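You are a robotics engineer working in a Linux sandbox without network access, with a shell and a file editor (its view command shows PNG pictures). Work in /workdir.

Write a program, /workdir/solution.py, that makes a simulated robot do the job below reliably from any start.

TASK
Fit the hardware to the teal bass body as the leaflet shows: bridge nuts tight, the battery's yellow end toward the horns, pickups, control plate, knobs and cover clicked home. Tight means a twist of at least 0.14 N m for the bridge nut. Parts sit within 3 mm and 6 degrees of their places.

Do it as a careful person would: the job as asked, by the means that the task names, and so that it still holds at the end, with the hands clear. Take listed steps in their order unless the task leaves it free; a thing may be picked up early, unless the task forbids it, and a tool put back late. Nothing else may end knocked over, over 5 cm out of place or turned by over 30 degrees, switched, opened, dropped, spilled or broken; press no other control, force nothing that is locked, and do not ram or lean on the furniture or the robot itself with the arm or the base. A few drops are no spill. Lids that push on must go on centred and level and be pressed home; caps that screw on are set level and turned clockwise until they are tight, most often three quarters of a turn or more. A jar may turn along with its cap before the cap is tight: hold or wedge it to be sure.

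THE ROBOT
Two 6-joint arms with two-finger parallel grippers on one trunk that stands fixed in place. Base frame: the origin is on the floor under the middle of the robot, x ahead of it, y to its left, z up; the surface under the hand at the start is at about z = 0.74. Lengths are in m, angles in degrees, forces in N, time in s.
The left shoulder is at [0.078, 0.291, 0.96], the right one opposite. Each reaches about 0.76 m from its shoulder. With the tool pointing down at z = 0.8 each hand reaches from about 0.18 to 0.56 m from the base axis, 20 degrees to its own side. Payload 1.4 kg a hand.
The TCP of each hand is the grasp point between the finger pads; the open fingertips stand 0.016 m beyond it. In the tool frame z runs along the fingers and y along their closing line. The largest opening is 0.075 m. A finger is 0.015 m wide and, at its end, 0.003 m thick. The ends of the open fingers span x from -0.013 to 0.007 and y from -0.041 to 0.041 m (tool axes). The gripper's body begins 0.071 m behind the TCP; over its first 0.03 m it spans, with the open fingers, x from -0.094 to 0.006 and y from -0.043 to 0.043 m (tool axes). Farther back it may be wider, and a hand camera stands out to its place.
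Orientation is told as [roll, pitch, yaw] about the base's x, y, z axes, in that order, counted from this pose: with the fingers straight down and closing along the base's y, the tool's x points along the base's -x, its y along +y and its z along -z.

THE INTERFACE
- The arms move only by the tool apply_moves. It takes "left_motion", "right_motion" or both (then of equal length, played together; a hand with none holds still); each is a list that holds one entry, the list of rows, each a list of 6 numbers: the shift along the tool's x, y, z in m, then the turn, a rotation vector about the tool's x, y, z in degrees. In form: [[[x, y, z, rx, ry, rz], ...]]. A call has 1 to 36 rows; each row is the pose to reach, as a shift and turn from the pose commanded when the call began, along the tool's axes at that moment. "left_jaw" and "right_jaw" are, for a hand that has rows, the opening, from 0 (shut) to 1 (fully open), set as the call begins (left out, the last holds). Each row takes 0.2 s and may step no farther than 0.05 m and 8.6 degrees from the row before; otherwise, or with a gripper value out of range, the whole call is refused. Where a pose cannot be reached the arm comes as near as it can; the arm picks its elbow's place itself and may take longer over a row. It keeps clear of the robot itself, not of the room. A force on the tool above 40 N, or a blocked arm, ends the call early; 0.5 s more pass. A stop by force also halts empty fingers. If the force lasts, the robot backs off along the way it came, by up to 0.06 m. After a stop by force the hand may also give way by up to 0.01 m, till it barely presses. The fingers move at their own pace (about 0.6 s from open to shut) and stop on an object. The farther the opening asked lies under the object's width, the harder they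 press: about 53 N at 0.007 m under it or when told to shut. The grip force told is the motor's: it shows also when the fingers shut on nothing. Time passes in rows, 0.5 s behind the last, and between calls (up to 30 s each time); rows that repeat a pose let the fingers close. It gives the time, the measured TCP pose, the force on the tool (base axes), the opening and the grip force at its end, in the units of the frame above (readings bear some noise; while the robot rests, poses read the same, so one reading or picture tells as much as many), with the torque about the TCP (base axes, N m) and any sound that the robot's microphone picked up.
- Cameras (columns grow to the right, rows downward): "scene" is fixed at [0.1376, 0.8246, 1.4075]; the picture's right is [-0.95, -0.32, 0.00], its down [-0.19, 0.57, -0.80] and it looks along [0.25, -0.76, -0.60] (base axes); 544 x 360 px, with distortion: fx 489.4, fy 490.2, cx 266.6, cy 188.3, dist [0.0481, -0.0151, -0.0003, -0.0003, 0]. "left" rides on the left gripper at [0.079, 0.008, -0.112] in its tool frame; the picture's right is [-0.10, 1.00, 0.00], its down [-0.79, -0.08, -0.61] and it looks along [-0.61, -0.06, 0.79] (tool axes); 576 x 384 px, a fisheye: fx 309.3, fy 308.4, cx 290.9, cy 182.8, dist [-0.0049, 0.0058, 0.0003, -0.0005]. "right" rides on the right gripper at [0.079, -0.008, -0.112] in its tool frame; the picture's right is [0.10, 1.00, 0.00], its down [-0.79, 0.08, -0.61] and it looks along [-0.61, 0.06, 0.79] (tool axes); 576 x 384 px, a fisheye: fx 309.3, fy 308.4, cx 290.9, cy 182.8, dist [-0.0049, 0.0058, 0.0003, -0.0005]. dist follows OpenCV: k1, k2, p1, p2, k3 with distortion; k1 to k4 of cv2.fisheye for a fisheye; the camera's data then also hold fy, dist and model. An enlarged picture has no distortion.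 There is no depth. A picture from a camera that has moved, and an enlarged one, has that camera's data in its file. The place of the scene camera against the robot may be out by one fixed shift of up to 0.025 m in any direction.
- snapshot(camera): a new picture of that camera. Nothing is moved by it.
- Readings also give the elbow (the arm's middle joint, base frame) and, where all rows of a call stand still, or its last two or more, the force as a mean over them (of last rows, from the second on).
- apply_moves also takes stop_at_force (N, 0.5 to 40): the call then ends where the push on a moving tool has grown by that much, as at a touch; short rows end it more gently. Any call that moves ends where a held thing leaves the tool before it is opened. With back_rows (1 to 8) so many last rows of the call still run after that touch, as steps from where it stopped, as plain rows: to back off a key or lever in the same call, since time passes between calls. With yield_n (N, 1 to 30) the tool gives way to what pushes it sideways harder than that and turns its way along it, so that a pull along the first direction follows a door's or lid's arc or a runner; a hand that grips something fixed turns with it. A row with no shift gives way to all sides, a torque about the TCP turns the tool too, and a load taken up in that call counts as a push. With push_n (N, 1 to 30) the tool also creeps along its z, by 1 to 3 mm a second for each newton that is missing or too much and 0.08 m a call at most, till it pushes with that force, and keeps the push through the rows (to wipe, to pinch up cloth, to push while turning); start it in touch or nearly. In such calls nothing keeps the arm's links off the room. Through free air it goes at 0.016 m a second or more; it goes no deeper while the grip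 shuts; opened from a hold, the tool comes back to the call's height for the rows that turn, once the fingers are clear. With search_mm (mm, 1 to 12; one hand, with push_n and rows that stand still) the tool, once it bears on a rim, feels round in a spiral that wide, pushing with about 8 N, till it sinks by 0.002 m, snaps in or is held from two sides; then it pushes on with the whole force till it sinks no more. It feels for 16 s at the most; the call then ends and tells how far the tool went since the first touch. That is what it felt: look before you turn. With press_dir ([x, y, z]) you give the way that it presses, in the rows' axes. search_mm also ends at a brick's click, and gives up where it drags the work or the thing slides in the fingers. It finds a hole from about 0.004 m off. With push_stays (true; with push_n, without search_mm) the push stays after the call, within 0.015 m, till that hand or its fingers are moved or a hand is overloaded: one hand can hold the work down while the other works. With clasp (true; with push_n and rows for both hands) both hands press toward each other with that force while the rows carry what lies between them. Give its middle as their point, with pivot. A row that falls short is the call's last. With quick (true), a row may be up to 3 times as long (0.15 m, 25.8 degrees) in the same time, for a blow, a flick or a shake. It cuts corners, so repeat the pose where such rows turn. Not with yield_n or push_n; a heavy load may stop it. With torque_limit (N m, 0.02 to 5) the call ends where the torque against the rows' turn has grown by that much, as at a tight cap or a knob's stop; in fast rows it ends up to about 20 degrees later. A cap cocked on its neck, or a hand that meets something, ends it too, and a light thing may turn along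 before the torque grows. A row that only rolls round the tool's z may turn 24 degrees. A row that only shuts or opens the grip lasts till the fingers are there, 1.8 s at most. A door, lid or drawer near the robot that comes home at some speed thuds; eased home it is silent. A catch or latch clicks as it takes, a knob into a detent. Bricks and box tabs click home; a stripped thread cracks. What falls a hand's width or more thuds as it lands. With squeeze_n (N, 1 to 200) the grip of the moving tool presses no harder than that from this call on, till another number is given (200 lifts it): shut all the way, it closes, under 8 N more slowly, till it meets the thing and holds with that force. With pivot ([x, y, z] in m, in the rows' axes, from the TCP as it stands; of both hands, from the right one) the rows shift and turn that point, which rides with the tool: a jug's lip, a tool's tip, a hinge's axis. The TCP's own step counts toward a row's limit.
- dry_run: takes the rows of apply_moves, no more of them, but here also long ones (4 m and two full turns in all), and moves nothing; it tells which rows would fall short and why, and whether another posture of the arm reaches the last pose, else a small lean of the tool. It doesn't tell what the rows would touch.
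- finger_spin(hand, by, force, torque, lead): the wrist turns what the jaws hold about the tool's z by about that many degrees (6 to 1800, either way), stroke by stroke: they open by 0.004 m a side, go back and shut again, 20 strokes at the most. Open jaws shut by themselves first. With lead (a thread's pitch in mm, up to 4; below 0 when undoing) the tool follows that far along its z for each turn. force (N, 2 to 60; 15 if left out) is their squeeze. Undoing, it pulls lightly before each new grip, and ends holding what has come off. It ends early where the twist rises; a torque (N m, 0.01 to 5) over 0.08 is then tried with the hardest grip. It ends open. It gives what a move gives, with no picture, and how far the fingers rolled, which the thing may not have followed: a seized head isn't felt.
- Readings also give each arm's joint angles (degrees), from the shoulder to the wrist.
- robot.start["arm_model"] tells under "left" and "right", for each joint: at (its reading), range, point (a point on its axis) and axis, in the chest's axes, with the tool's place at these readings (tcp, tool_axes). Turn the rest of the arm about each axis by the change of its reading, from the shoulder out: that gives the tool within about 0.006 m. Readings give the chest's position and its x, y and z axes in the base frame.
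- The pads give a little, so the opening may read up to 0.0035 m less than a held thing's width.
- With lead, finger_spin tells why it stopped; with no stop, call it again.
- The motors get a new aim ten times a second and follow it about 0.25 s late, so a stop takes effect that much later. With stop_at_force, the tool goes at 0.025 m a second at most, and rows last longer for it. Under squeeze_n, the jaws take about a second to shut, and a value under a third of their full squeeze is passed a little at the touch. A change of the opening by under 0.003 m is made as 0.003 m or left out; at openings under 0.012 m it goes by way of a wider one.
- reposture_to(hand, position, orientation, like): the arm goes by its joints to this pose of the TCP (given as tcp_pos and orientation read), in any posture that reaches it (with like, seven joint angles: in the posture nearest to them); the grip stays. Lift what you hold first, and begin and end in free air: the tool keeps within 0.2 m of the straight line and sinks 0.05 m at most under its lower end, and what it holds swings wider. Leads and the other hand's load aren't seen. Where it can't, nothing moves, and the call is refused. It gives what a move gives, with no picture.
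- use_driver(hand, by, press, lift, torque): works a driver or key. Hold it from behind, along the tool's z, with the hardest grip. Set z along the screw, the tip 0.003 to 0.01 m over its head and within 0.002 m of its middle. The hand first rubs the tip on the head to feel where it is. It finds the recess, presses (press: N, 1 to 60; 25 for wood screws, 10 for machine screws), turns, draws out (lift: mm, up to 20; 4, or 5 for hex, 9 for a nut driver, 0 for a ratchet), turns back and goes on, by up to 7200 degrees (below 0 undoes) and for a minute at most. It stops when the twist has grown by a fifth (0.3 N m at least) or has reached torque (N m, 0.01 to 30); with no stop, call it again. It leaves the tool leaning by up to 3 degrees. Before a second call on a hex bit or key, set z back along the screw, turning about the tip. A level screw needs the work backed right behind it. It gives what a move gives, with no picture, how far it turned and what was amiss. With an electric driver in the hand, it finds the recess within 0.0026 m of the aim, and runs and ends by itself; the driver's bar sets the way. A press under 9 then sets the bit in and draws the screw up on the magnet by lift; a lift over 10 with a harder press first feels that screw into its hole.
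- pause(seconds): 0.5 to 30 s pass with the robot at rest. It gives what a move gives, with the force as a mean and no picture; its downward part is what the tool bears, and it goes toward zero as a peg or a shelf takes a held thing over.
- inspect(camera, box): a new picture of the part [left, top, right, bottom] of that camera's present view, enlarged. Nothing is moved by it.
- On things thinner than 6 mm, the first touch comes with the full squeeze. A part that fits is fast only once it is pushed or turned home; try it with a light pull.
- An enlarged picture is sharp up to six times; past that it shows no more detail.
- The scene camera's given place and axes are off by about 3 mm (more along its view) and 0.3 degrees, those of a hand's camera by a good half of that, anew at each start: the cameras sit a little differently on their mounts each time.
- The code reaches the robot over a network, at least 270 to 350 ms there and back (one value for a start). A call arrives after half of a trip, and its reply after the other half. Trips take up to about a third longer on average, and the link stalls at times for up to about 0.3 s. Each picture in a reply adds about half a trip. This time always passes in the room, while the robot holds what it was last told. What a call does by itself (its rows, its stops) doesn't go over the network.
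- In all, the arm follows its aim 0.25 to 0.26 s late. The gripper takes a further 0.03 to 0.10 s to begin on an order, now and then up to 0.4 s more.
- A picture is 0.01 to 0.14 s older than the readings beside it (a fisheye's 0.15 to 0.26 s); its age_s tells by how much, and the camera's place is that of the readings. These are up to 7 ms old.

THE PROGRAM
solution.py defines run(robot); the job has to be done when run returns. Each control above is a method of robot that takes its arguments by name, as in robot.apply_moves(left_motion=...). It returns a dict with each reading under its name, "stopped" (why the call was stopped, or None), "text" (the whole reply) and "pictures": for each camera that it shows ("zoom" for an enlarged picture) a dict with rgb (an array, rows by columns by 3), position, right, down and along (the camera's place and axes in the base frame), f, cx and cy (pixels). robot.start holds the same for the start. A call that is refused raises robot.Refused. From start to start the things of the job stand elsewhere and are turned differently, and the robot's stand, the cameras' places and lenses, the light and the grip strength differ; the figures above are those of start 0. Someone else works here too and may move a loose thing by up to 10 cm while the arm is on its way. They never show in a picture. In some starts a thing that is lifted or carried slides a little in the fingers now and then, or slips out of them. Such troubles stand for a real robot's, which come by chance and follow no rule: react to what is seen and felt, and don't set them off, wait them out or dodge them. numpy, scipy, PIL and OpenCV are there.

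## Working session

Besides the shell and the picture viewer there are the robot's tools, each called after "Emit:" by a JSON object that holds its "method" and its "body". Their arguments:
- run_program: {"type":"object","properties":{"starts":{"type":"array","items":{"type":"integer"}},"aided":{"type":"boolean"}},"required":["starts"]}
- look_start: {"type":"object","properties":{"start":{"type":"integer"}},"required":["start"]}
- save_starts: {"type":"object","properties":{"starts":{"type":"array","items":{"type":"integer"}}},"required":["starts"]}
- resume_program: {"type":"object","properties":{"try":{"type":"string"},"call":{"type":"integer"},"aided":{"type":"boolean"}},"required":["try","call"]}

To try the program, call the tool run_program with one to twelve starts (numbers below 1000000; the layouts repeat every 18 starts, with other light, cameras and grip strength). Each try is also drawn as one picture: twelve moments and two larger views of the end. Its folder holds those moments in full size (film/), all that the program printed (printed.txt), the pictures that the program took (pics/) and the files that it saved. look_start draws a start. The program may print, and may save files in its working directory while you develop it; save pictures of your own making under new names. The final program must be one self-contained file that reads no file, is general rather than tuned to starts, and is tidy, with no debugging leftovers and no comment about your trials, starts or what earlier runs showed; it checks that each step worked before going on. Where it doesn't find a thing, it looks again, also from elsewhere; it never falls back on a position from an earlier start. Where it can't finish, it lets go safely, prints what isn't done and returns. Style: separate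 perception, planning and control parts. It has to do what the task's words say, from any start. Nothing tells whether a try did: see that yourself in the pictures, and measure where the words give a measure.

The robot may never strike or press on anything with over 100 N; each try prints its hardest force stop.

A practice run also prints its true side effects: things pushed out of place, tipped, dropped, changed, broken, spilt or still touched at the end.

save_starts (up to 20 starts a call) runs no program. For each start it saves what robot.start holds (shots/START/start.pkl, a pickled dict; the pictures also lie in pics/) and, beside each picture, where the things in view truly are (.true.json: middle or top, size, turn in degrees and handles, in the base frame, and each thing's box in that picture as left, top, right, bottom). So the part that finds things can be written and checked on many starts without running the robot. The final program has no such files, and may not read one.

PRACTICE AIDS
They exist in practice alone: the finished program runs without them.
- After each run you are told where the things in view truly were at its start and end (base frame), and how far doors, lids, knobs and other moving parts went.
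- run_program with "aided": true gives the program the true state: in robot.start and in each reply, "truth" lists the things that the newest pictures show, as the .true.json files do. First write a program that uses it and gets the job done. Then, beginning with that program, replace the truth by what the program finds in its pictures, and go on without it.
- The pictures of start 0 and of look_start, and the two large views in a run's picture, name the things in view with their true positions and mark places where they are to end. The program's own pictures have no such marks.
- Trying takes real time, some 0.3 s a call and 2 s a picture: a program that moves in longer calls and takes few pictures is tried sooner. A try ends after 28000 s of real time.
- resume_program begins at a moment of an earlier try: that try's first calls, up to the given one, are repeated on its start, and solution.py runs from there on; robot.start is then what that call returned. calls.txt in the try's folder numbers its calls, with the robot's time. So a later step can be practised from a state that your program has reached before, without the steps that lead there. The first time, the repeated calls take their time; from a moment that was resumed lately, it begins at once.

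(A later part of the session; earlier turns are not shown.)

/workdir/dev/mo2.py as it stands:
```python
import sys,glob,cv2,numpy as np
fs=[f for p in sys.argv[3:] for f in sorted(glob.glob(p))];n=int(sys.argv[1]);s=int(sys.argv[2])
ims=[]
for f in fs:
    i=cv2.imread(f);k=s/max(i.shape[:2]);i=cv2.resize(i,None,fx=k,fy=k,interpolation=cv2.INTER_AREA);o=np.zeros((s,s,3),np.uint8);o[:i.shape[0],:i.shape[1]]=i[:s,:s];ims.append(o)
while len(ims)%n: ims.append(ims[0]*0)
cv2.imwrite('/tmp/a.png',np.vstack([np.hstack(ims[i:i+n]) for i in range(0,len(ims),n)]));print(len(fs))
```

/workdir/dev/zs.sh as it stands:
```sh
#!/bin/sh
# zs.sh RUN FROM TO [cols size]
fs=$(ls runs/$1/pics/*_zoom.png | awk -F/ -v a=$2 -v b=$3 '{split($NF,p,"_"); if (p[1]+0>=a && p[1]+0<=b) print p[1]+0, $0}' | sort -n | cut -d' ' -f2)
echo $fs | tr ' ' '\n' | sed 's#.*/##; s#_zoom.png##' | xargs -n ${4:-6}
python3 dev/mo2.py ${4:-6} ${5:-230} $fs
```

Emit:
{"method": "run_program", "body": {"starts": [162,163,164,165,166,167,168,169,170,171,172,173]}}

```text
start 162: the program ran to its end; ended at 2599 s after 1235 calls; force stops 0; side effects: none; picture: runs/062_start162/film.png
truly, at the start (base frame, m): bass body middle [0.443, 0.026, 0.782], turned -90.0 degrees; bass bridge middle [0.378, 0.298, 0.757], turned -90.0 degrees; string saddle middle [0.463, 0.39, 0.762], turned 31.0 degrees; string saddle middle [0.289, 0.266, 0.762], turned 104.0 degrees; string saddle middle [0.574, 0.384, 0.762], turned -132.0 degrees; string saddle middle [0.637, 0.317, 0.762], turned -106.0 degrees; bass battery middle [0.643, -0.226, 0.765], turned 145.0 degrees; wide pickup middle [0.364, -0.251, 0.768], turned 136.0 degrees; slim pickup middle [0.335, -0.354, 0.763], turned 113.0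 degrees; bridge nut middle [0.377, 0.382, 0.759], turned -147.0 degrees; bridge nut middle [0.619, 0.441, 0.752], turned -2.0 degrees; control plate middle [0.466, -0.309, 0.766], turned 81.0 degrees; dome knob middle [0.529, -0.265, 0.761], turned 176.0 degrees; dome knob middle [0.602, -0.272, 0.761], turned 150.0 degrees; dome knob middle [0.255, -0.255, 0.749], turned -121.0 degrees; battery cover middle [0.582, -0.349, 0.758], turned -141.0 degrees
truly, at the end (base frame, m): bass body middle [0.443, 0.026, 0.782], turned -90.0 degrees; bass bridge middle [0.447, 0.172, 0.797], turned -90.0 degrees; string saddle middle [0.457, 0.161, 0.806], turned 90.0 degrees; string saddle middle [0.418, 0.161, 0.806], turned 90.0 degrees; string saddle middle [0.437, 0.161, 0.806], turned -90.0 degrees; string saddle middle [0.475, 0.161, 0.806], turned -91.0 degrees; wide pickup middle [0.446, 0.08, 0.788], turned 90.0 degrees; slim pickup middle [0.446, 0.0, 0.788], turned 90.0 degrees; bridge nut middle [0.392, 0.16, 0.81], turned 160.0 degrees; bridge nut middle [0.5, 0.16, 0.81], turned -168.0 degrees; control plate middle [0.346, 0.11, 0.791], turned -90.0 degrees; dome knob middle [0.346, 0.11, 0.807], turned -123.0 degrees; dome knob middle [0.346, 0.07, 0.807], turned -178.0 degrees; dome knob middle [0.346, 0.15, 0.807], turned -61.0 degrees; battery cover middle [0.541, 0.1, 0.798], turned -90.0 degrees; bass board middle [0.553, 0.025, 0.746], turned -90.0 degrees
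Trying again: the right arm was stopped: stopped in row 6 (right hand): the held thing left the tool; the commanded pose is now the measured one.
All hardware is fitted.

start 163: the program ran to its end; ended at 2628 s after 1230 calls; force stops 0; side effects: none; picture: runs/062_start163/film.png
truly, at the start (base frame, m): bass body middle [0.493, -0.124, 0.782], turned -90.0 degrees; bass bridge middle [0.399, 0.13, 0.757], turned -88.0 degrees; string saddle middle [0.537, 0.101, 0.762], turned 111.0 degrees; string saddle middle [0.48, 0.179, 0.762], turned 76.0 degrees; string saddle middle [0.636, 0.227, 0.762], turned -159.0 degrees; string saddle middle [0.643, 0.116, 0.762], turned -147.0 degrees; bass battery middle [0.628, -0.38, 0.765], turned -90.0 degrees; wide pickup middle [0.413, -0.39, 0.768], turned -90.0 degrees; slim pickup middle [0.436, -0.483, 0.762], turned -126.0 degrees; bridge nut middle [0.548, 0.255, 0.759], turned -27.0 degrees; bridge nut middle [0.487, 0.275, 0.751], turned -5.0 degrees; control plate middle [0.555, -0.459, 0.766], turned -73.0 degrees; dome knob middle [0.545, -0.361, 0.761], turned -59.0 degrees; dome knob middle [0.693, -0.434, 0.761], turned -149.0 degrees; dome knob middle [0.678, -0.499, 0.761], turned 28.0 degrees; battery cover middle [0.628, -0.47, 0.758], turned -90.0 degrees
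truly, at the end (base frame, m): bass body middle [0.493, -0.123, 0.782], turned -90.0 degrees; bass bridge middle [0.495, 0.021, 0.797], turned -90.0 degrees; string saddle middle [0.523, 0.011, 0.806], turned 90.0 degrees; string saddle middle [0.467, 0.011, 0.806], turned 90.0 degrees; string saddle middle [0.486, 0.011, 0.806], turned 90.0 degrees; string saddle middle [0.505, 0.011, 0.806], turned -90.0 degrees; bass battery middle [0.591, -0.049, 0.785], turned -90.0 degrees; wide pickup middle [0.496, -0.07, 0.788], turned -90.0 degrees; slim pickup middle [0.496, -0.15, 0.788], turned -90.0 degrees; bridge nut middle [0.441, 0.01, 0.81], turned -86.0 degrees; bridge nut middle [0.549, 0.01, 0.81], turned -87.0 degrees; control plate middle [0.395, -0.04, 0.791], turned 90.0 degrees; dome knob middle [0.396, -0.08, 0.807], turned -14.0 degrees; dome knob middle [0.395, 0.0, 0.807], turned -161.0 degrees; dome knob middle [0.395, -0.04, 0.807], turned 14.0 degrees; battery cover middle [0.591, -0.049, 0.798], turned -90.0 degrees
All hardware is fitted.

start 164: the program ran to its end; ended at 2528 s after 1133 calls; force stops 0; side effects: none; picture: runs/062_start164/film.png
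truly, at the start (base frame, m): bass body middle [0.343, -0.024, 0.782], turned -90.0 degrees; bass bridge middle [0.278, 0.248, 0.757], turned -90.0 degrees; string saddle middle [0.268, 0.354, 0.762], turned -127.0 degrees; string saddle middle [0.213, 0.311, 0.762], turned 152.0 degrees; string saddle middle [0.487, 0.278, 0.762], turned 148.0 degrees; string saddle middle [0.471, 0.206, 0.762], turned -102.0 degrees; bass battery middle [0.478, -0.28, 0.765], turned -90.0 degrees; wide pickup middle [0.215, -0.303, 0.768], turned 130.0 degrees; slim pickup middle [0.263, -0.37, 0.768], turned -90.0 degrees; bridge nut middle [0.363, 0.38, 0.751], turned -169.0 degrees; bridge nut middle [0.178, 0.356, 0.751], turned -172.0 degrees; control plate middle [0.387, -0.272, 0.766], turned 174.0 degrees; dome knob middle [0.539, -0.311, 0.761], turned -174.0 degrees; dome knob middle [0.288, -0.471, 0.749], turned 175.0 degrees; dome knob middle [0.47, -0.367, 0.761], turned 39.0 degrees; battery cover middle [0.553, -0.424, 0.754], turned 177.0 degrees
truly, at the end (base frame, m): bass body middle [0.343, -0.023, 0.782], turned -90.0 degrees; bass bridge middle [0.345, 0.122, 0.797], turned -90.0 degrees; string saddle middle [0.355, 0.111, 0.806], turned -90.0 degrees; string saddle middle [0.336, 0.111, 0.806], turned 91.0 degrees; string saddle middle [0.374, 0.111, 0.806], turned 90.0 degrees; string saddle middle [0.317, 0.111, 0.806], turned -90.0 degrees; wide pickup middle [0.346, 0.03, 0.788], turned 90.0 degrees; slim pickup middle [0.346, -0.05, 0.788], turned -89.0 degrees; bridge nut middle [0.292, 0.11, 0.81], turned -6.0 degrees; bridge nut middle [0.4, 0.11, 0.81], turned -134.0 degrees; control plate middle [0.246, 0.06, 0.791], turned -91.0 degrees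; dome knob middle [0.246, 0.06, 0.807], turned -98.0 degrees; dome knob middle [0.245, 0.02, 0.807], turned -165.0 degrees; dome knob middle [0.246, 0.1, 0.807], turned 112.0 degrees; battery cover middle [0.441, 0.051, 0.798], turned -90.0 degrees; bass board middle [0.453, -0.025, 0.746], turned -90.0 degrees
Trying again: the knob is not in the fingers as it should be.
All hardware is fitted.

start 165: the program ran to its end; ended at 2883 s after 1375 calls; force stops 0; side effects: none; picture: runs/062_start165/film.png
truly, at the start (base frame, m): bass body middle [0.443, -0.024, 0.782], turned -90.0 degrees; bass bridge middle [0.378, 0.248, 0.757], turned -90.0 degrees; string saddle middle [0.275, 0.074, 0.75], turned 107.0 degrees; string saddle middle [0.273, 0.176, 0.75], turned 69.0 degrees; string saddle middle [0.574, 0.281, 0.762], turned -148.0 degrees; string saddle middle [0.496, 0.215, 0.762], turned 45.0 degrees; bass battery middle [0.565, -0.298, 0.765], turned 87.0 degrees; wide pickup middle [0.382, -0.315, 0.768], turned -178.0 degrees; slim pickup middle [0.381, -0.438, 0.756], turned -93.0 degrees; bridge nut middle [0.296, 0.332, 0.759], turned -55.0 degrees; bridge nut middle [0.496, 0.314, 0.759], turned -48.0 degrees; control plate middle [0.473, -0.389, 0.766], turned 86.0 degrees; dome knob middle [0.651, -0.318, 0.761], turned 33.0 degrees; dome knob middle [0.279, -0.376, 0.749], turned -138.0 degrees; dome knob middle [0.631, -0.391, 0.761], turned 158.0 degrees; battery cover middle [0.545, -0.391, 0.758], turned -156.0 degrees
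truly, at the end (base frame, m): bass body middle [0.443, -0.023, 0.782], turned -90.0 degrees; bass bridge middle [0.447, 0.121, 0.797], turned -90.0 degrees; string saddle middle [0.418, 0.111, 0.806], turned -90.0 degrees; string saddle middle [0.437, 0.11, 0.806], turned 90.0 degrees; string saddle middle [0.457, 0.111, 0.806], turned -90.0 degrees; string saddle middle [0.475, 0.111, 0.806], turned 90.0 degrees; wide pickup middle [0.446, 0.03, 0.788], turned -90.0 degrees; slim pickup middle [0.446, -0.05, 0.788], turned 89.0 degrees; bridge nut middle [0.392, 0.11, 0.81], turned 1.0 degrees; bridge nut middle [0.5, 0.11, 0.81], turned 87.0 degrees; control plate middle [0.346, 0.06, 0.791], turned -90.0 degrees; dome knob middle [0.346, 0.06, 0.807], turned 98.0 degrees; dome knob middle [0.346, 0.02, 0.807], turned -17.0 degrees; dome knob middle [0.347, 0.1, 0.807], turned -138.0 degrees; battery cover middle [0.541, 0.05, 0.798], turned -91.0 degrees; bass board middle [0.553, -0.025, 0.746], turned -90.0 degrees
Trying again: the saddle does not enter its seat.
All hardware is fitted.

start 166: the program ran to its end; ended at 2477 s after 1189 calls; force stops 0; side effects: none; picture: runs/062_start166/film.png
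truly, at the start (base frame, m): bass body middle [0.399, 0.079, 0.783], turned -93.0 degrees; bass bridge middle [0.362, 0.379, 0.757], turned 32.0 degrees; string saddle middle [0.466, 0.442, 0.762], turned 88.0 degrees; string saddle middle [0.268, 0.433, 0.762], turned -118.0 degrees; string saddle middle [0.508, 0.449, 0.762], turned -116.0 degrees; string saddle middle [0.542, 0.341, 0.762], turned 147.0 degrees; bass battery middle [0.504, -0.171, 0.765], turned 99.0 degrees; wide pickup middle [0.314, -0.176, 0.768], turned 179.0 degrees; slim pickup middle [0.398, -0.201, 0.762], turned 64.0 degrees; bridge nut middle [0.57, 0.457, 0.759], turned -3.0 degrees; bridge nut middle [0.527, 0.398, 0.759], turned -132.0 degrees; control plate middle [0.431, -0.266, 0.766], turned -1.0 degrees; dome knob middle [0.56, -0.175, 0.761], turned 116.0 degrees; dome knob middle [0.533, -0.309, 0.761], turned -41.0 degrees; dome knob middle [0.237, -0.18, 0.761], turned -108.0 degrees; battery cover middle [0.611, -0.274, 0.758], turned 159.0 degrees
truly, at the end (base frame, m): bass body middle [0.399, 0.079, 0.783], turned -93.0 degrees; bass bridge middle [0.409, 0.224, 0.797], turned -93.0 degrees; string saddle middle [0.4, 0.213, 0.806], turned 87.0 degrees; string saddle middle [0.437, 0.212, 0.806], turned -94.0 degrees; string saddle middle [0.418, 0.213, 0.806], turned -93.0 degrees; string saddle middle [0.38, 0.214, 0.806], turned 87.0 degrees; bass battery middle [0.5, 0.149, 0.785], turned -93.0 degrees; wide pickup middle [0.404, 0.133, 0.788], turned -93.0 degrees; slim pickup middle [0.4, 0.053, 0.788], turned 87.0 degrees; bridge nut middle [0.354, 0.216, 0.81], turned -125.0 degrees; bridge nut middle [0.462, 0.21, 0.81], turned 152.0 degrees; control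 plate middle [0.306, 0.168, 0.791], turned 87.0 degrees; dome knob middle [0.306, 0.168, 0.807], turned 155.0 degrees; dome knob middle [0.308, 0.208, 0.807], turned 29.0 degrees; dome knob middle [0.304, 0.128, 0.807], turned -109.0 degrees; battery cover middle [0.5, 0.148, 0.798], turned -93.0 degrees
Trying again: the left arm was stopped: stopped in row 5 (left hand): the held thing left the tool; the commanded pose is now the measured one.
All hardware is fitted.

start 167: the program ran to its end; ended at 2811 s after 1240 calls; force stops 0; side effects: none; picture: runs/062_start167/film.png
truly, at the start (base frame, m): bass body middle [0.465, -0.02, 0.782], turned -92.0 degrees; bass bridge middle [0.41, 0.254, 0.757], turned -92.0 degrees; string saddle middle [0.614, 0.321, 0.762], turned 1.0 degrees; string saddle middle [0.497, 0.34, 0.762], turned -40.0 degrees; string saddle middle [0.563, 0.276, 0.762], turned 24.0 degrees; string saddle middle [0.671, 0.257, 0.762], turned 44.0 degrees; bass battery middle [0.653, -0.261, 0.765], turned 174.0 degrees; wide pickup middle [0.648, -0.369, 0.768], turned -18.0 degrees; slim pickup middle [0.33, -0.354, 0.762], turned 59.0 degrees; bridge nut middle [0.303, 0.116, 0.749], turned 69.0 degrees; bridge nut middle [0.382, 0.356, 0.759], turned -175.0 degrees; control plate middle [0.48, -0.332, 0.766], turned 98.0 degrees; dome knob middle [0.537, -0.25, 0.761], turned -18.0 degrees; dome knob middle [0.422, -0.442, 0.749], turned -48.0 degrees; dome knob middle [0.537, -0.445, 0.749], turned 10.0 degrees; battery cover middle [0.587, -0.371, 0.758], turned -92.0 degrees
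truly, at the end (base frame, m): bass body middle [0.465, -0.019, 0.782], turned -92.0 degrees; bass bridge middle [0.474, 0.126, 0.797], turned -92.0 degrees; string saddle middle [0.483, 0.115, 0.806], turned -92.0 degrees; string saddle middle [0.502, 0.114, 0.806], turned -92.0 degrees; string saddle middle [0.445, 0.116, 0.806], turned 88.0 degrees; string saddle middle [0.464, 0.115, 0.806], turned 88.0 degrees; bass battery middle [0.566, 0.05, 0.785], turned -92.0 degrees; wide pickup middle [0.47, 0.034, 0.788], turned -92.0 degrees; slim pickup middle [0.467, -0.046, 0.788], turned -92.0 degrees; bridge nut middle [0.527, 0.112, 0.81], turned 140.0 degrees; bridge nut middle [0.419, 0.116, 0.81], turned 123.0 degrees; control plate middle [0.371, 0.068, 0.791], turned -92.0 degrees; dome knob middle [0.37, 0.028, 0.807], turned 25.0 degrees; dome knob middle [0.371, 0.068, 0.807], turned -15.0 degrees; dome knob middle [0.373, 0.108, 0.807], turned -176.0 degrees; battery cover middle [0.566, 0.051, 0.798], turned -92.0 degrees
Trying again: a pose is out of reach.
All hardware is fitted.

start 168: the program ran to its end; ended at 2607 s after 1143 calls; force stops 0; side effects: none; picture: runs/062_start168/film.png
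truly, at the start (base frame, m): bass body middle [0.337, 0.056, 0.782], turned 88.0 degrees; bass bridge middle [0.361, 0.342, 0.757], turned -53.0 degrees; string saddle middle [0.497, 0.372, 0.762], turned -57.0 degrees; string saddle middle [0.553, 0.35, 0.762], turned -29.0 degrees; string saddle middle [0.466, 0.43, 0.747], turned -179.0 degrees; string saddle middle [0.531, 0.267, 0.762], turned -118.0 degrees; bass battery middle [0.51, -0.23, 0.765], turned -88.0 degrees; wide pickup middle [0.259, -0.234, 0.768], turned 105.0 degrees; slim pickup middle [0.266, -0.314, 0.762], turned 138.0 degrees; bridge nut middle [0.458, 0.373, 0.759], turned -68.0 degrees; bridge nut middle [0.19, 0.383, 0.751], turned 42.0 degrees; control plate middle [0.394, -0.284, 0.77], turned -88.0 degrees; dome knob middle [0.46, -0.248, 0.761], turned -179.0 degrees; dome knob middle [0.353, -0.29, 0.761], turned -99.0 degrees; dome knob middle [0.606, -0.293, 0.761], turned -100.0 degrees; battery cover middle [0.525, -0.302, 0.758], turned -137.0 degrees
truly, at the end (base frame, m): bass body middle [0.338, 0.056, 0.782], turned 88.0 degrees; bass bridge middle [0.33, -0.09, 0.797], turned 88.0 degrees; string saddle middle [0.32, -0.078, 0.806], turned -92.0 degrees; string saddle middle [0.339, -0.079, 0.806], turned -92.0 degrees; string saddle middle [0.359, -0.08, 0.806], turned -92.0 degrees; string saddle middle [0.301, -0.078, 0.806], turned -92.0 degrees; wide pickup middle [0.333, 0.002, 0.788], turned 88.0 degrees; slim pickup middle [0.336, 0.082, 0.788], turned -93.0 degrees; bridge nut middle [0.276, -0.076, 0.81], turned 176.0 degrees; bridge nut middle [0.384, -0.08, 0.81], turned -64.0 degrees; control plate middle [0.432, -0.032, 0.791], turned -92.0 degrees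; dome knob middle [0.43, -0.072, 0.807], turned -162.0 degrees; dome knob middle [0.432, -0.032, 0.807], turned 95.0 degrees; dome knob middle [0.433, 0.008, 0.807], turned -51.0 degrees; battery cover middle [0.237, -0.015, 0.798], turned -92.0 degrees; plectrum tin middle [0.228, -0.43, 0.748], turned -84.0 degrees
Trying again: the bridge nut is not between the fingers.
Trying again: the saddle does not lie as it did.
All hardware is fitted.

start 169: the program ran to its end; ended at 2667 s after 1235 calls; force stops 0; side effects: none; picture: runs/062_start169/film.png
truly, at the start (base frame, m): bass body middle [0.343, -0.024, 0.782], turned -90.0 degrees; bass bridge middle [0.389, 0.278, 0.757], turned -6.0 degrees; string saddle middle [0.168, 0.158, 0.747], turned 90.0 degrees; string saddle middle [0.535, 0.273, 0.762], turned -147.0 degrees; string saddle middle [0.224, 0.387, 0.748], turned 48.0 degrees; string saddle middle [0.443, 0.245, 0.762], turned -90.0 degrees; bass battery middle [0.495, -0.303, 0.765], turned 43.0 degrees; wide pickup middle [0.263, -0.29, 0.768], turned -90.0 degrees; slim pickup middle [0.291, -0.366, 0.762], turned -24.0 degrees; bridge nut middle [0.444, 0.375, 0.751], turned -172.0 degrees; bridge nut middle [0.492, 0.301, 0.759], turned 168.0 degrees; control plate middle [0.36, -0.33, 0.77], turned -90.0 degrees; dome knob middle [0.561, -0.372, 0.761], turned 74.0 degrees; dome knob middle [0.402, -0.4, 0.761], turned -123.0 degrees; battery cover middle [0.502, -0.417, 0.758], turned 123.0 degrees; bass board middle [0.453, -0.025, 0.746], turned -90.0 degrees
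truly, at the end (base frame, m): bass body middle [0.343, -0.024, 0.782], turned -90.0 degrees; bass bridge middle [0.346, 0.121, 0.797], turned -90.0 degrees; string saddle middle [0.355, 0.11, 0.806], turned -90.0 degrees; string saddle middle [0.337, 0.111, 0.806], turned -90.0 degrees; string saddle middle [0.375, 0.111, 0.806], turned -90.0 degrees; string saddle middle [0.317, 0.111, 0.806], turned -90.0 degrees; wide pickup middle [0.346, 0.03, 0.788], turned -89.0 degrees; slim pickup middle [0.346, -0.05, 0.788], turned 90.0 degrees; bridge nut middle [0.4, 0.11, 0.81], turned 117.0 degrees; bridge nut middle [0.292, 0.11, 0.81], turned 61.0 degrees; control plate middle [0.246, 0.06, 0.791], turned 90.0 degrees; dome knob middle [0.246, 0.06, 0.807], turned 109.0 degrees; dome knob middle [0.246, 0.1, 0.807], turned 166.0 degrees; dome knob middle [0.246, 0.02, 0.807], turned -65.0 degrees; battery cover middle [0.441, 0.05, 0.798], turned -90.0 degrees; bass board middle [0.453, -0.025, 0.746], turned -90.0 degrees
truly, parts that move: mailer left inner wall turns from 90 (shut) to 0 (open) degrees: 0 at the start, 0 to 0 on the way, 0 at the end; mailer left front ear turns from 90 (shut) to 0 (open) degrees: -0 at the start, -0 to -0 on the way, -0 at the end; mailer left wall top turns from 90 (shut) to 0 (open) degrees: 0 at the start, 0 to 0 on the way, 0 at the end; mailer left outer wall turns from 90 (shut) to 0 (open) degrees: 0 at the start, 0 to 0 on the way, 0 at the end; mailer left back ear turns from 90 (shut) to 0 (open) degrees: 0 at the start, 0 to 0 on the way, 0 at the end; mailer left lid wing turns from 90 (shut) to 0 (open) degrees: 0 at the start, 0 to 0 on the way, 0 at the end
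Trying again: the left hand is held up on its way down.
Trying again: the battery cover is not in its seat.
All hardware is fitted.

start 170: the program ran to its end; ended at 2639 s after 1199 calls; force stops 0; side effects: none; picture: runs/062_start170/film.png
truly, at the start (base frame, m): bass body middle [0.393, -0.124, 0.782], turned -90.0 degrees; bass bridge middle [0.328, 0.148, 0.757], turned -90.0 degrees; string saddle middle [0.591, 0.209, 0.762], turned -92.0 degrees; string saddle middle [0.22, -0.057, 0.747], turned 118.0 degrees; string saddle middle [0.448, 0.264, 0.762], turned 167.0 degrees; string saddle middle [0.599, 0.155, 0.762], turned -38.0 degrees; bass battery middle [0.584, -0.395, 0.765], turned 50.0 degrees; wide pickup middle [0.242, -0.385, 0.768], turned -173.0 degrees; slim pickup middle [0.275, -0.502, 0.762], turned -135.0 degrees; bridge nut middle [0.261, 0.259, 0.759], turned -58.0 degrees; bridge nut middle [0.427, 0.143, 0.759], turned 173.0 degrees; control plate middle [0.436, -0.43, 0.766], turned 84.0 degrees; dome knob middle [0.482, -0.357, 0.761], turned 92.0 degrees; dome knob middle [0.552, -0.453, 0.761], turned -50.0 degrees; dome knob middle [0.368, -0.491, 0.761], turned 47.0 degrees; battery cover middle [0.539, -0.518, 0.757], turned 122.0 degrees
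truly, at the end (base frame, m): bass body middle [0.394, -0.123, 0.782], turned -90.0 degrees; bass bridge middle [0.397, 0.022, 0.797], turned -90.0 degrees; string saddle middle [0.369, 0.01, 0.806], turned -90.0 degrees; string saddle middle [0.426, 0.01, 0.806], turned -90.0 degrees; string saddle middle [0.388, 0.011, 0.806], turned 90.0 degrees; string saddle middle [0.407, 0.011, 0.806], turned -90.0 degrees; wide pickup middle [0.396, -0.07, 0.788], turned -90.0 degrees; slim pickup middle [0.396, -0.15, 0.788], turned 90.0 degrees; bridge nut middle [0.343, 0.01, 0.81], turned 127.0 degrees; bridge nut middle [0.451, 0.01, 0.81], turned -59.0 degrees; control plate middle [0.297, -0.04, 0.791], turned -90.0 degrees; dome knob middle [0.296, -0.08, 0.807], turned -58.0 degrees; dome knob middle [0.297, -0.04, 0.807], turned -4.0 degrees; dome knob middle [0.297, 0.0, 0.807], turned -74.0 degrees; battery cover middle [0.492, -0.05, 0.798], turned -89.0 degrees; bass board middle [0.503, -0.125, 0.746], turned -90.0 degrees
Trying again: the bridge nut is not between the fingers.
Trying again: the bridge nut is not between the fingers.
Trying again: the left hand is held up on its way down.
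Trying again: the right hand is held up on its way down.
All hardware is fitted.

start 171: the program ran to its end; ended at 2632 s after 1252 calls; force stops 0; side effects: none; picture: runs/062_start171/film.png
truly, at the start (base frame, m): bass body middle [0.393, -0.024, 0.782], turned -90.0 degrees; bass bridge middle [0.305, 0.275, 0.757], turned 87.0 degrees; string saddle middle [0.216, 0.075, 0.747], turned -87.0 degrees; string saddle middle [0.473, 0.301, 0.762], turned 168.0 degrees; string saddle middle [0.289, 0.338, 0.762], turned -146.0 degrees; string saddle middle [0.493, 0.245, 0.762], turned -90.0 degrees; bass battery middle [0.597, -0.287, 0.765], turned -134.0 degrees; wide pickup middle [0.313, -0.29, 0.768], turned -90.0 degrees; slim pickup middle [0.223, -0.22, 0.756], turned -178.0 degrees; bridge nut middle [0.289, 0.218, 0.759], turned -24.0 degrees; bridge nut middle [0.535, 0.277, 0.759], turned -177.0 degrees; control plate middle [0.41, -0.33, 0.77], turned -90.0 degrees; dome knob middle [0.525, -0.281, 0.761], turned 33.0 degrees; dome knob middle [0.242, -0.338, 0.761], turned -159.0 degrees; dome knob middle [0.282, -0.383, 0.761], turned 67.0 degrees; battery cover middle [0.607, -0.363, 0.758], turned -21.0 degrees
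truly, at the end (base frame, m): bass body middle [0.393, -0.023, 0.782], turned -90.0 degrees; bass bridge middle [0.395, 0.122, 0.797], turned -90.0 degrees; string saddle middle [0.424, 0.111, 0.806], turned 90.0 degrees; string saddle middle [0.404, 0.112, 0.806], turned 90.0 degrees; string saddle middle [0.366, 0.111, 0.806], turned -90.0 degrees; string saddle middle [0.385, 0.111, 0.806], turned -91.0 degrees; wide pickup middle [0.396, 0.03, 0.788], turned -90.0 degrees; slim pickup middle [0.396, -0.05, 0.788], turned 90.0 degrees; bridge nut middle [0.45, 0.111, 0.81], turned 23.0 degrees; bridge nut middle [0.342, 0.11, 0.81], turned 60.0 degrees; control plate middle [0.296, 0.06, 0.791], turned -90.0 degrees; dome knob middle [0.295, 0.1, 0.807], turned 95.0 degrees; dome knob middle [0.296, 0.06, 0.807], turned -87.0 degrees; dome knob middle [0.296, 0.02, 0.807], turned 99.0 degrees; battery cover middle [0.491, 0.051, 0.798], turned 90.0 degrees; plectrum tin middle [0.278, -0.48, 0.748], turned -84.0 degrees
The slim pickup is pressed home, but it was not heard to click.
All hardware is fitted.

start 172: the program ran to its end; ended at 2667 s after 1250 calls; force stops 0; side effects: none; picture: runs/062_start172/film.png
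truly, at the start (base frame, m): bass body middle [0.393, -0.024, 0.782], turned -90.0 degrees; bass bridge middle [0.328, 0.248, 0.757], turned -90.0 degrees; string saddle middle [0.432, 0.385, 0.747], turned 9.0 degrees; string saddle middle [0.582, 0.339, 0.762], turned -170.0 degrees; string saddle middle [0.463, 0.305, 0.762], turned -120.0 degrees; string saddle middle [0.589, 0.235, 0.762], turned 23.0 degrees; bass battery middle [0.513, -0.271, 0.765], turned 101.0 degrees; wide pickup middle [0.313, -0.29, 0.768], turned -90.0 degrees; slim pickup middle [0.506, -0.399, 0.762], turned -114.0 degrees; bridge nut middle [0.436, 0.207, 0.759], turned -11.0 degrees; bridge nut middle [0.306, 0.314, 0.759], turned -40.0 degrees; control plate middle [0.41, -0.33, 0.77], turned -90.0 degrees; dome knob middle [0.452, -0.254, 0.761], turned 51.0 degrees; dome knob middle [0.21, -0.265, 0.749], turned 3.0 degrees; dome knob middle [0.267, -0.425, 0.749], turned 8.0 degrees; battery cover middle [0.579, -0.336, 0.758], turned 6.0 degrees
truly, at the end (base frame, m): bass body middle [0.393, -0.023, 0.782], turned -90.0 degrees; bass bridge middle [0.396, 0.122, 0.797], turned -90.0 degrees; string saddle middle [0.424, 0.111, 0.806], turned -90.0 degrees; string saddle middle [0.406, 0.111, 0.806], turned 90.0 degrees; string saddle middle [0.386, 0.111, 0.806], turned -90.0 degrees; string saddle middle [0.368, 0.111, 0.806], turned -90.0 degrees; wide pickup middle [0.396, 0.03, 0.788], turned -90.0 degrees; slim pickup middle [0.396, -0.05, 0.788], turned 90.0 degrees; bridge nut middle [0.45, 0.11, 0.81], turned -123.0 degrees; bridge nut middle [0.342, 0.11, 0.81], turned -2.0 degrees; control plate middle [0.296, 0.06, 0.791], turned -90.0 degrees; dome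 knob middle [0.296, 0.02, 0.807], turned -96.0 degrees; dome knob middle [0.296, 0.1, 0.807], turned 73.0 degrees; dome knob middle [0.296, 0.06, 0.807], turned 16.0 degrees; battery cover middle [0.491, 0.05, 0.798], turned 90.0 degrees; bass board middle [0.503, -0.025, 0.746], turned -90.0 degrees
All hardware is fitted.

start 173: the program ran to its end; ended at 1808 s after 566 calls; force stops 0; side effects: none; picture: runs/062_start173/film.png
truly, at the start (base frame, m): bass body middle [0.493, -0.074, 0.782], turned -90.0 degrees; bass bridge middle [0.428, 0.198, 0.757], turned -90.0 degrees; string saddle middle [0.422, 0.258, 0.762], turned -136.0 degrees; string saddle middle [0.325, 0.014, 0.753], turned 44.0 degrees; string saddle middle [0.523, 0.244, 0.762], turned 19.0 degrees; string saddle middle [0.572, 0.152, 0.762], turned 130.0 degrees; bass battery middle [0.698, -0.331, 0.765], turned -96.0 degrees; wide pickup middle [0.413, -0.34, 0.768], turned -90.0 degrees; slim pickup middle [0.381, -0.44, 0.762], turned -60.0 degrees; bridge nut middle [0.572, 0.295, 0.759], turned -25.0 degrees; bridge nut middle [0.491, 0.302, 0.759], turned 98.0 degrees; control plate middle [0.597, -0.406, 0.766], turned 100.0 degrees; dome knob middle [0.553, -0.3, 0.761], turned -143.0 degrees; dome knob middle [0.679, -0.389, 0.761], turned 170.0 degrees; dome knob middle [0.445, -0.413, 0.761], turned -146.0 degrees; battery cover middle [0.697, -0.44, 0.758], turned -22.0 degrees
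truly, at the end (base frame, m): bass body middle [0.493, -0.074, 0.782], turned -90.0 degrees; bass bridge middle [0.428, 0.198, 0.757], turned -90.0 degrees; string saddle middle [0.422, 0.258, 0.762], turned -136.0 degrees; string saddle middle [0.325, 0.014, 0.753], turned 44.0 degrees; string saddle middle [0.523, 0.244, 0.762], turned 19.0 degrees; string saddle middle [0.572, 0.152, 0.762], turned 130.0 degrees; bass battery middle [0.698, -0.331, 0.765], turned -96.0 degrees; wide pickup middle [0.496, -0.02, 0.788], turned -90.0 degrees; slim pickup middle [0.381, -0.44, 0.762], turned -60.0 degrees; bridge nut middle [0.572, 0.295, 0.759], turned -25.0 degrees; bridge nut middle [0.491, 0.302, 0.759], turned 98.0 degrees; control plate middle [0.597, -0.406, 0.766], turned 100.0 degrees; dome knob middle [0.553, -0.3, 0.761], turned -143.0 degrees; dome knob middle [0.679, -0.389, 0.761], turned 170.0 degrees; dome knob middle [0.445, -0.413, 0.761], turned -146.0 degrees; battery cover middle [0.697, -0.44, 0.758], turned -22.0 degrees
Trying again: a slim pickup is not to be found.
Trying again: a slim pickup is not to be found.
Stopped: a slim pickup is not to be found.
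Not done: slim pickup, bridge, bridge nut, bridge nut, saddle, saddle, saddle, saddle, control plate, knob, knob, knob, battery, battery cover.
```

```bash
cd /workdir; ls runs/062_start173 runs/062_start173/pics | head -20; ls runs/062_start173/pics/*zoom.png | wc -l; ls runs/062_start173/pics/*zoom.png | sed 's#.*/##;s#_zoom.png##' | xargs; sh dev/zs.sh 062_start173 0 120 8 170
```

```text
runs/062_start173:
calls.txt
film
film.png
pics
printed.txt
solution.py

runs/062_start173/pics:
000_left.json
000_left.png
000_right.json
000_right.png
000_scene.json
000_scene.png
001_left.json
001_left.png
006_zoom.json
006_zoom.png
008_zoom.json
163
006 008 039 041 095 098 101 103 105 108 110 115 118 120 123 125 127 130 134 137 140 143 146 149 152 155 158 161 166 172 174 178 184 196 237 239 242 244 246 249 252 254 256 259 261 264 266 268 270 272 274 276 279 281 283 285 287 290 294 296 298 300 302 305 307 309 311 314 316 318 320 323 325 327 329 332 369 372 374 378 383 386 389 391 393 395 397 400 402 404 406 408 410 412 414 416 421 424 426 429 432 434 437 439 441 443 446 448 451 453 455 457 468 471 504 506 508 510 513 515 517 519 521 523 525 528 530 533 538 542 544 547 551 554 556 558 560 562 564 567 569 571 573 575 577 579 581 584 587 589 592 595 598 601 603 605 607 609 611 614 616 618 620
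006 008 039 041 095 098 101 103
105 108 110 115 118 120
14
```

View /tmp/a.png

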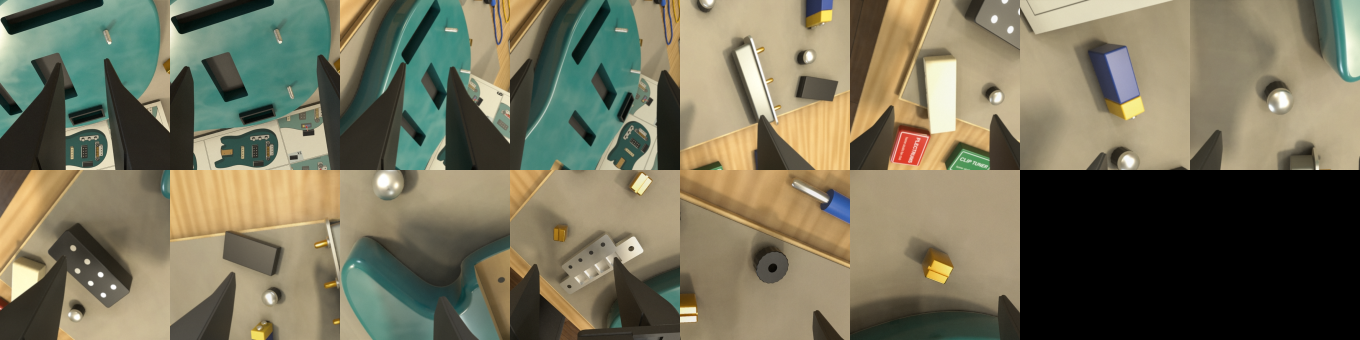

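View /workdir/runs/062_start173/film.png

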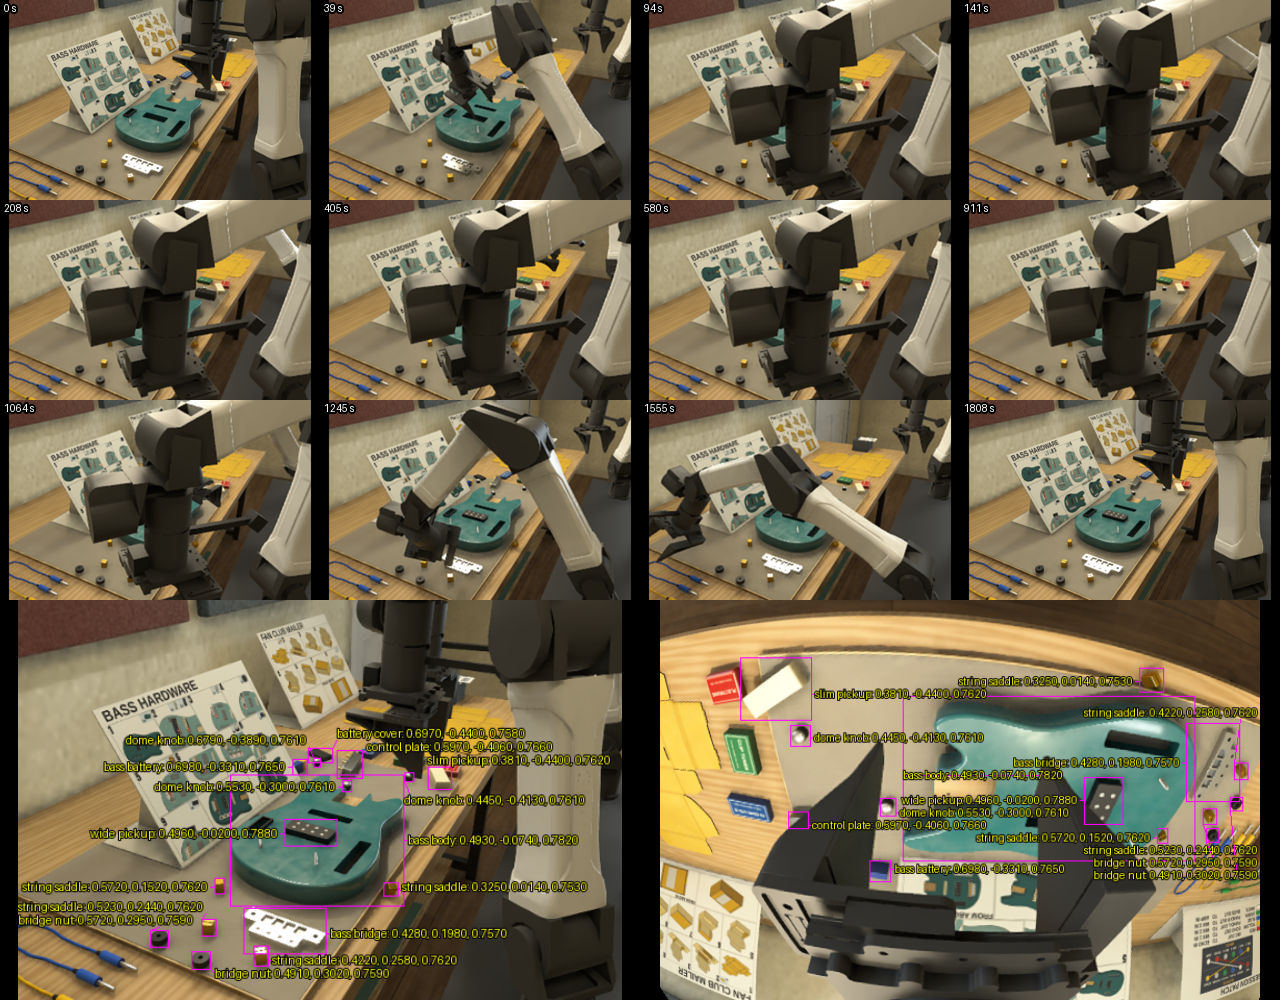

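```bash
cd /workdir; export OMP_NUM_THREADS=1; grep CHECKPOINT runs/052_start137/log.txt | head -3; grep -n "slim" runs/052_start137/log.txt runs/057_start137/log.txt runs/04*/log.txt | grep "381\|38[0-9] -4[34]\|37[0-9] -4[34]" | cut -c1-200 | head; grep -n "def mat_colour" -A16 src/54_body.py; grep -n "class View" -A75 src/50_views.py; cat runs/062_start173/pics/098_zoom.json; ls runs/062_start173/pics | sed -n '1,260p' | grep png | xargs | fold -w 200
```

```text
CHECKPOINT set_up call 48 t 123.3
CHECKPOINT inventory call 114 t 400.5
CHECKPOINT wide pickup call 154 t 470.9
runs/052_start137/log.txt:5:  exam broken (378 -444 760) 101 ['slim pickup (385 -447 760) T89 s0.73']
runs/052_start137/log.txt:23:find 842 missing {} exams 20 [113|494] ['control plate (600 -407 767) T78 s0.62', 'wide pickup (413 -342 769) T1 s0.80', 'slim pickup (385 -447 760) T89 s0.73', 'battery c
runs/052_start137/log.txt:39:  study [163|564] slim pickup (382 -443 762) T89 s1.00 n 3 sup 0.70 col 1.00 sure 3.1
runs/057_start137/log.txt:5:  exam pale (378 -443 760) 103 ['slim pickup (386 -447 760) T90 s0.73']
runs/057_start137/log.txt:22:find 842 missing {} exams 19 [113|888] ['control plate (599 -407 767) T78 s0.62', 'wide pickup (414 -342 768) T1 s0.80', 'slim pickup (386 -447 760) T90 s0.73', 'battery c
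runs/057_start137/log.txt:38:  study [162|990] slim pickup (382 -441 763) T89 s1.00 n 3 sup 0.69 col 1.00 sure 2.9
runs/046_start57/log.txt:8:  exam broken (376 -439 760) 80 ['slim pickup (383 -442 757) T178 s0.73']
runs/046_start57/log.txt:19:find 931 missing {} exams 16 [110|285] ['control plate (480 -393 760) T80 s0.55', 'battery (568 -301 765) T0 s0.68', 'knob (655 -322 762) T1 s0.73', 'knob (635 -395 762) T0
runs/046_start57/log.txt:35:  study [161|350] slim pickup (383 -442 756) T179 s0.73 n 3 sup 0.65 col 0.89 sure 2.1
119:def mat_colour(views, body):
120-    """The mat's colour in these views, taken all round the body."""
121-    ring = apply(body, layers(BODY_OUTLINE * 1.2, -BODY_HEIGHT / MM) * MM)
122-    blockers = [(BODY_BLOCK, body, 0.0)]
123-    colours = np.vstack([sample(view.rgb, view.project(ring[view.shows(ring, 3, blockers)]))
124-                         for view in views]).astype(float) + 1
125-    warmth = colours[:, 0] / colours[:, 2]
126-    plain = (warmth < np.percentile(warmth, 70)) & (colours[:, 0] > 0.85 * colours[:, 1])
127-    return np.median(colours[plain], 0) if plain.any() else np.full(3, 128.0)
128-
129-
130-def wooden(view):
131-    """How much each pixel has the table's colour, from -1 for the mat's grey to 1."""
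132-    red, green, blue = np.log(np.moveaxis(view.smooth(0), -1, 0) + 4)
133-    return np.clip((red - blue - 0.2) / 0.15, -1, 1) * (red > 3.8) * (red > green - 0.08)
134-
135-
5:class View:
6-    """A picture with its lens, the camera's place and the things known to block its sight."""
7-
8-    def __init__(self, picture):
9-        self.rgb = np.asarray(picture["rgb"])
10-        self.size = np.array(self.rgb.shape[1::-1])
11-        u, _, v = np.linalg.svd(np.array([picture[k] for k in ("right", "down", "along")], float))
12-        self.pose = frame(*(u @ v), picture["position"])
13-        self.focal = np.array([picture["f"], picture.get("fy", picture["f"])], float)
14-        self.centre = np.array([picture["cx"], picture["cy"]], float)
15-        self.lens, self.dist = picture.get("model"), np.array(picture.get("dist", []), float)
16-        self.hand = self.read = self.local = None
17-        self.blockers = []
18-        self.white = np.ones(3)
19-        self.cache = {}
20-
21-    @property
22-    def eye(self):
23-        return self.pose[:3, 3]
24-
25-    def _pixels(self, local):
26-        x, y, z, k = local[..., 0], local[..., 1], local[..., 2], self.dist
27-        if self.lens == "fisheye":
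28-            r = np.hypot(x, y) + 1e-12
29-            t = np.arctan2(r, z)
30-            gain = t * np.polyval(np.r_[k[::-1], 1], t * t) / r
31-            return np.stack([x * gain, y * gain], -1) * self.focal + self.centre
32-        x, y = x / np.maximum(z, 1e-4), y / np.maximum(z, 1e-4)
33-        if self.lens:
34-            r = np.minimum(x * x + y * y, 1.5)
35-            gain = 1 + r * (k[0] + r * (k[1] + r * k[4]))
36-            x, y = (x * gain + 2 * k[2] * x * y + k[3] * (r + 2 * x * x),
37-                    y * gain + 2 * k[3] * x * y + k[2] * (r + 2 * y * y))
38-        return np.stack([x, y], -1) * self.focal + self.centre
39-
40-    def project(self, points):
41-        return self._pixels((np.asarray(points, float) - self.eye) @ self.pose[:3, :3])
42-
43-    def rays(self, pixels):
44-        """Directions (base axes) in which these pixels look."""
45-        flat = (np.asarray(pixels, float) - self.centre) / self.focal
46-        guess = flat.copy()
47-        for _ in range(5):
48-            r = np.linalg.norm(guess, axis=-1, keepdims=True) + 1e-12
49-            local = np.concatenate([guess * np.sin(r) / r, np.cos(r)] if self.lens == "fisheye"
50-                                   else [guess, np.ones_like(r)], -1)
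51-            guess += flat - (self._pixels(local) - self.centre) / self.focal
52-        return unit(local) @ self.pose[:3, :3].T
53-
54-    def ground(self, pixels, height):
55-        """Where these pixels lie on the level at that height."""
56-        rays = self.rays(pixels)
57-        return self.eye + rays * (height - self.eye[2]) / np.minimum(rays[..., 2:], -0.05)
58-
59-    def scale(self, point):
60-        """Pixels per metre at that point."""
61-        local = apply(inverse(self.pose), point)
62-        depth = np.linalg.norm(local) if self.lens == "fisheye" else max(local[2], 0.02)
63-        return self.focal[0] / depth
64-
65-    def shows(self, points, border=3, blockers=()):
66-        pixels = self.project(points)
67-        seen = ((pixels > border) & (pixels < self.size - 1 - border)).all(-1)
68-        mine = [(shape, self.pose @ pose, 1.5 * MM) for shape, pose in self.blockers]
69-        for shape, pose, margin in mine + list(blockers):
70-            if seen.any():
71-                back = inverse(pose)
72-                seen[seen] = ~shape.hides(apply(back, self.eye), apply(back, points[seen]), margin)
73-        return seen
74-
75-    def clear(self):
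76-        """The pixels that the camera's own hand does not cover."""
77-        if "clear" not in self.cache:
78-            columns, rows = (np.arange(1.5, n, 4) for n in self.size)
79-            far = self.eye + self.rays(np.stack(np.meshgrid(columns, rows), -1).reshape(-1, 2))
80-            mask = self.shows(far, 0).reshape(len(rows), -1).astype(np.uint8)
{"position": [0.3042, -0.3679, 0.9694], "right": [0.8623, 0.4787, 0.1652], "down": [0.3066, -0.753, 0.5823], "along": [0.4032, -0.4514, -0.7961], "f": 661.1, "cx": 315.9, "cy": 459.6, "age_s": 0.2}000_left.png 000_right.png 000_scene.png 001_left.png 006_zoom.png 008_zoom.png 009_left.png 013_left.png 017_left.png 020_left.png 025_left.png 029_left.png 033_left.png 039_zoom.png 041_zoom.png 042
_right.png 046_right.png 050_right.png 054_right.png 057_right.png 060_right.png 064_right.png 067_right.png 069_right.png 072_right.png 074_right.png 076_right.png 081_left.png 084_left.png 086_left.
png 089_left.png 091_left.png 095_zoom.png 098_zoom.png 101_zoom.png 103_zoom.png 105_zoom.png 108_zoom.png 110_zoom.png 115_zoom.png 118_zoom.png 120_zoom.png 123_zoom.png 125_zoom.png 127_zoom.png 1
30_zoom.png 134_zoom.png 137_zoom.png 140_zoom.png 143_zoom.png 146_zoom.png 149_zoom.png 152_zoom.png 155_zoom.png 158_zoom.png 159_right.png 161_zoom.png 162_right.png 166_zoom.png 172_zoom.png 174_
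zoom.png 178_zoom.png 184_zoom.png 196_zoom.png 198_right.png 200_right.png 204_right.png 206_right.png 208_right.png 211_right.png 213_right.png 215_right.png 220_left.png 223_left.png 226_left.png 2
30_left.png 232_left.png 234_left.png 237_zoom.png 239_zoom.png 242_zoom.png 244_zoom.png 246_zoom.png 249_zoom.png 252_zoom.png 254_zoom.png 256_zoom.png 259_zoom.png 261_zoom.png 264_zoom.png 266_zo
om.png 268_zoom.png 270_zoom.png 272_zoom.png 274_zoom.png 276_zoom.png 279_zoom.png 281_zoom.png 283_zoom.png 285_zoom.png 287_zoom.png 290_zoom.png 294_zoom.png 296_zoom.png 298_zoom.png 300_zoom.pn
g 302_zoom.png 305_zoom.png 307_zoom.png 309_zoom.png 311_zoom.png 314_zoom.png 316_zoom.png 318_zoom.png 320_zoom.png 323_zoom.png 325_zoom.png 327_zoom.png 329_zoom.png 332_zoom.png 336_right.png 33
8_right.png 340_right.png 342_right.png 344_right.png 346_right.png 348_right.png 350_right.png 352_right.png 357_left.png
```

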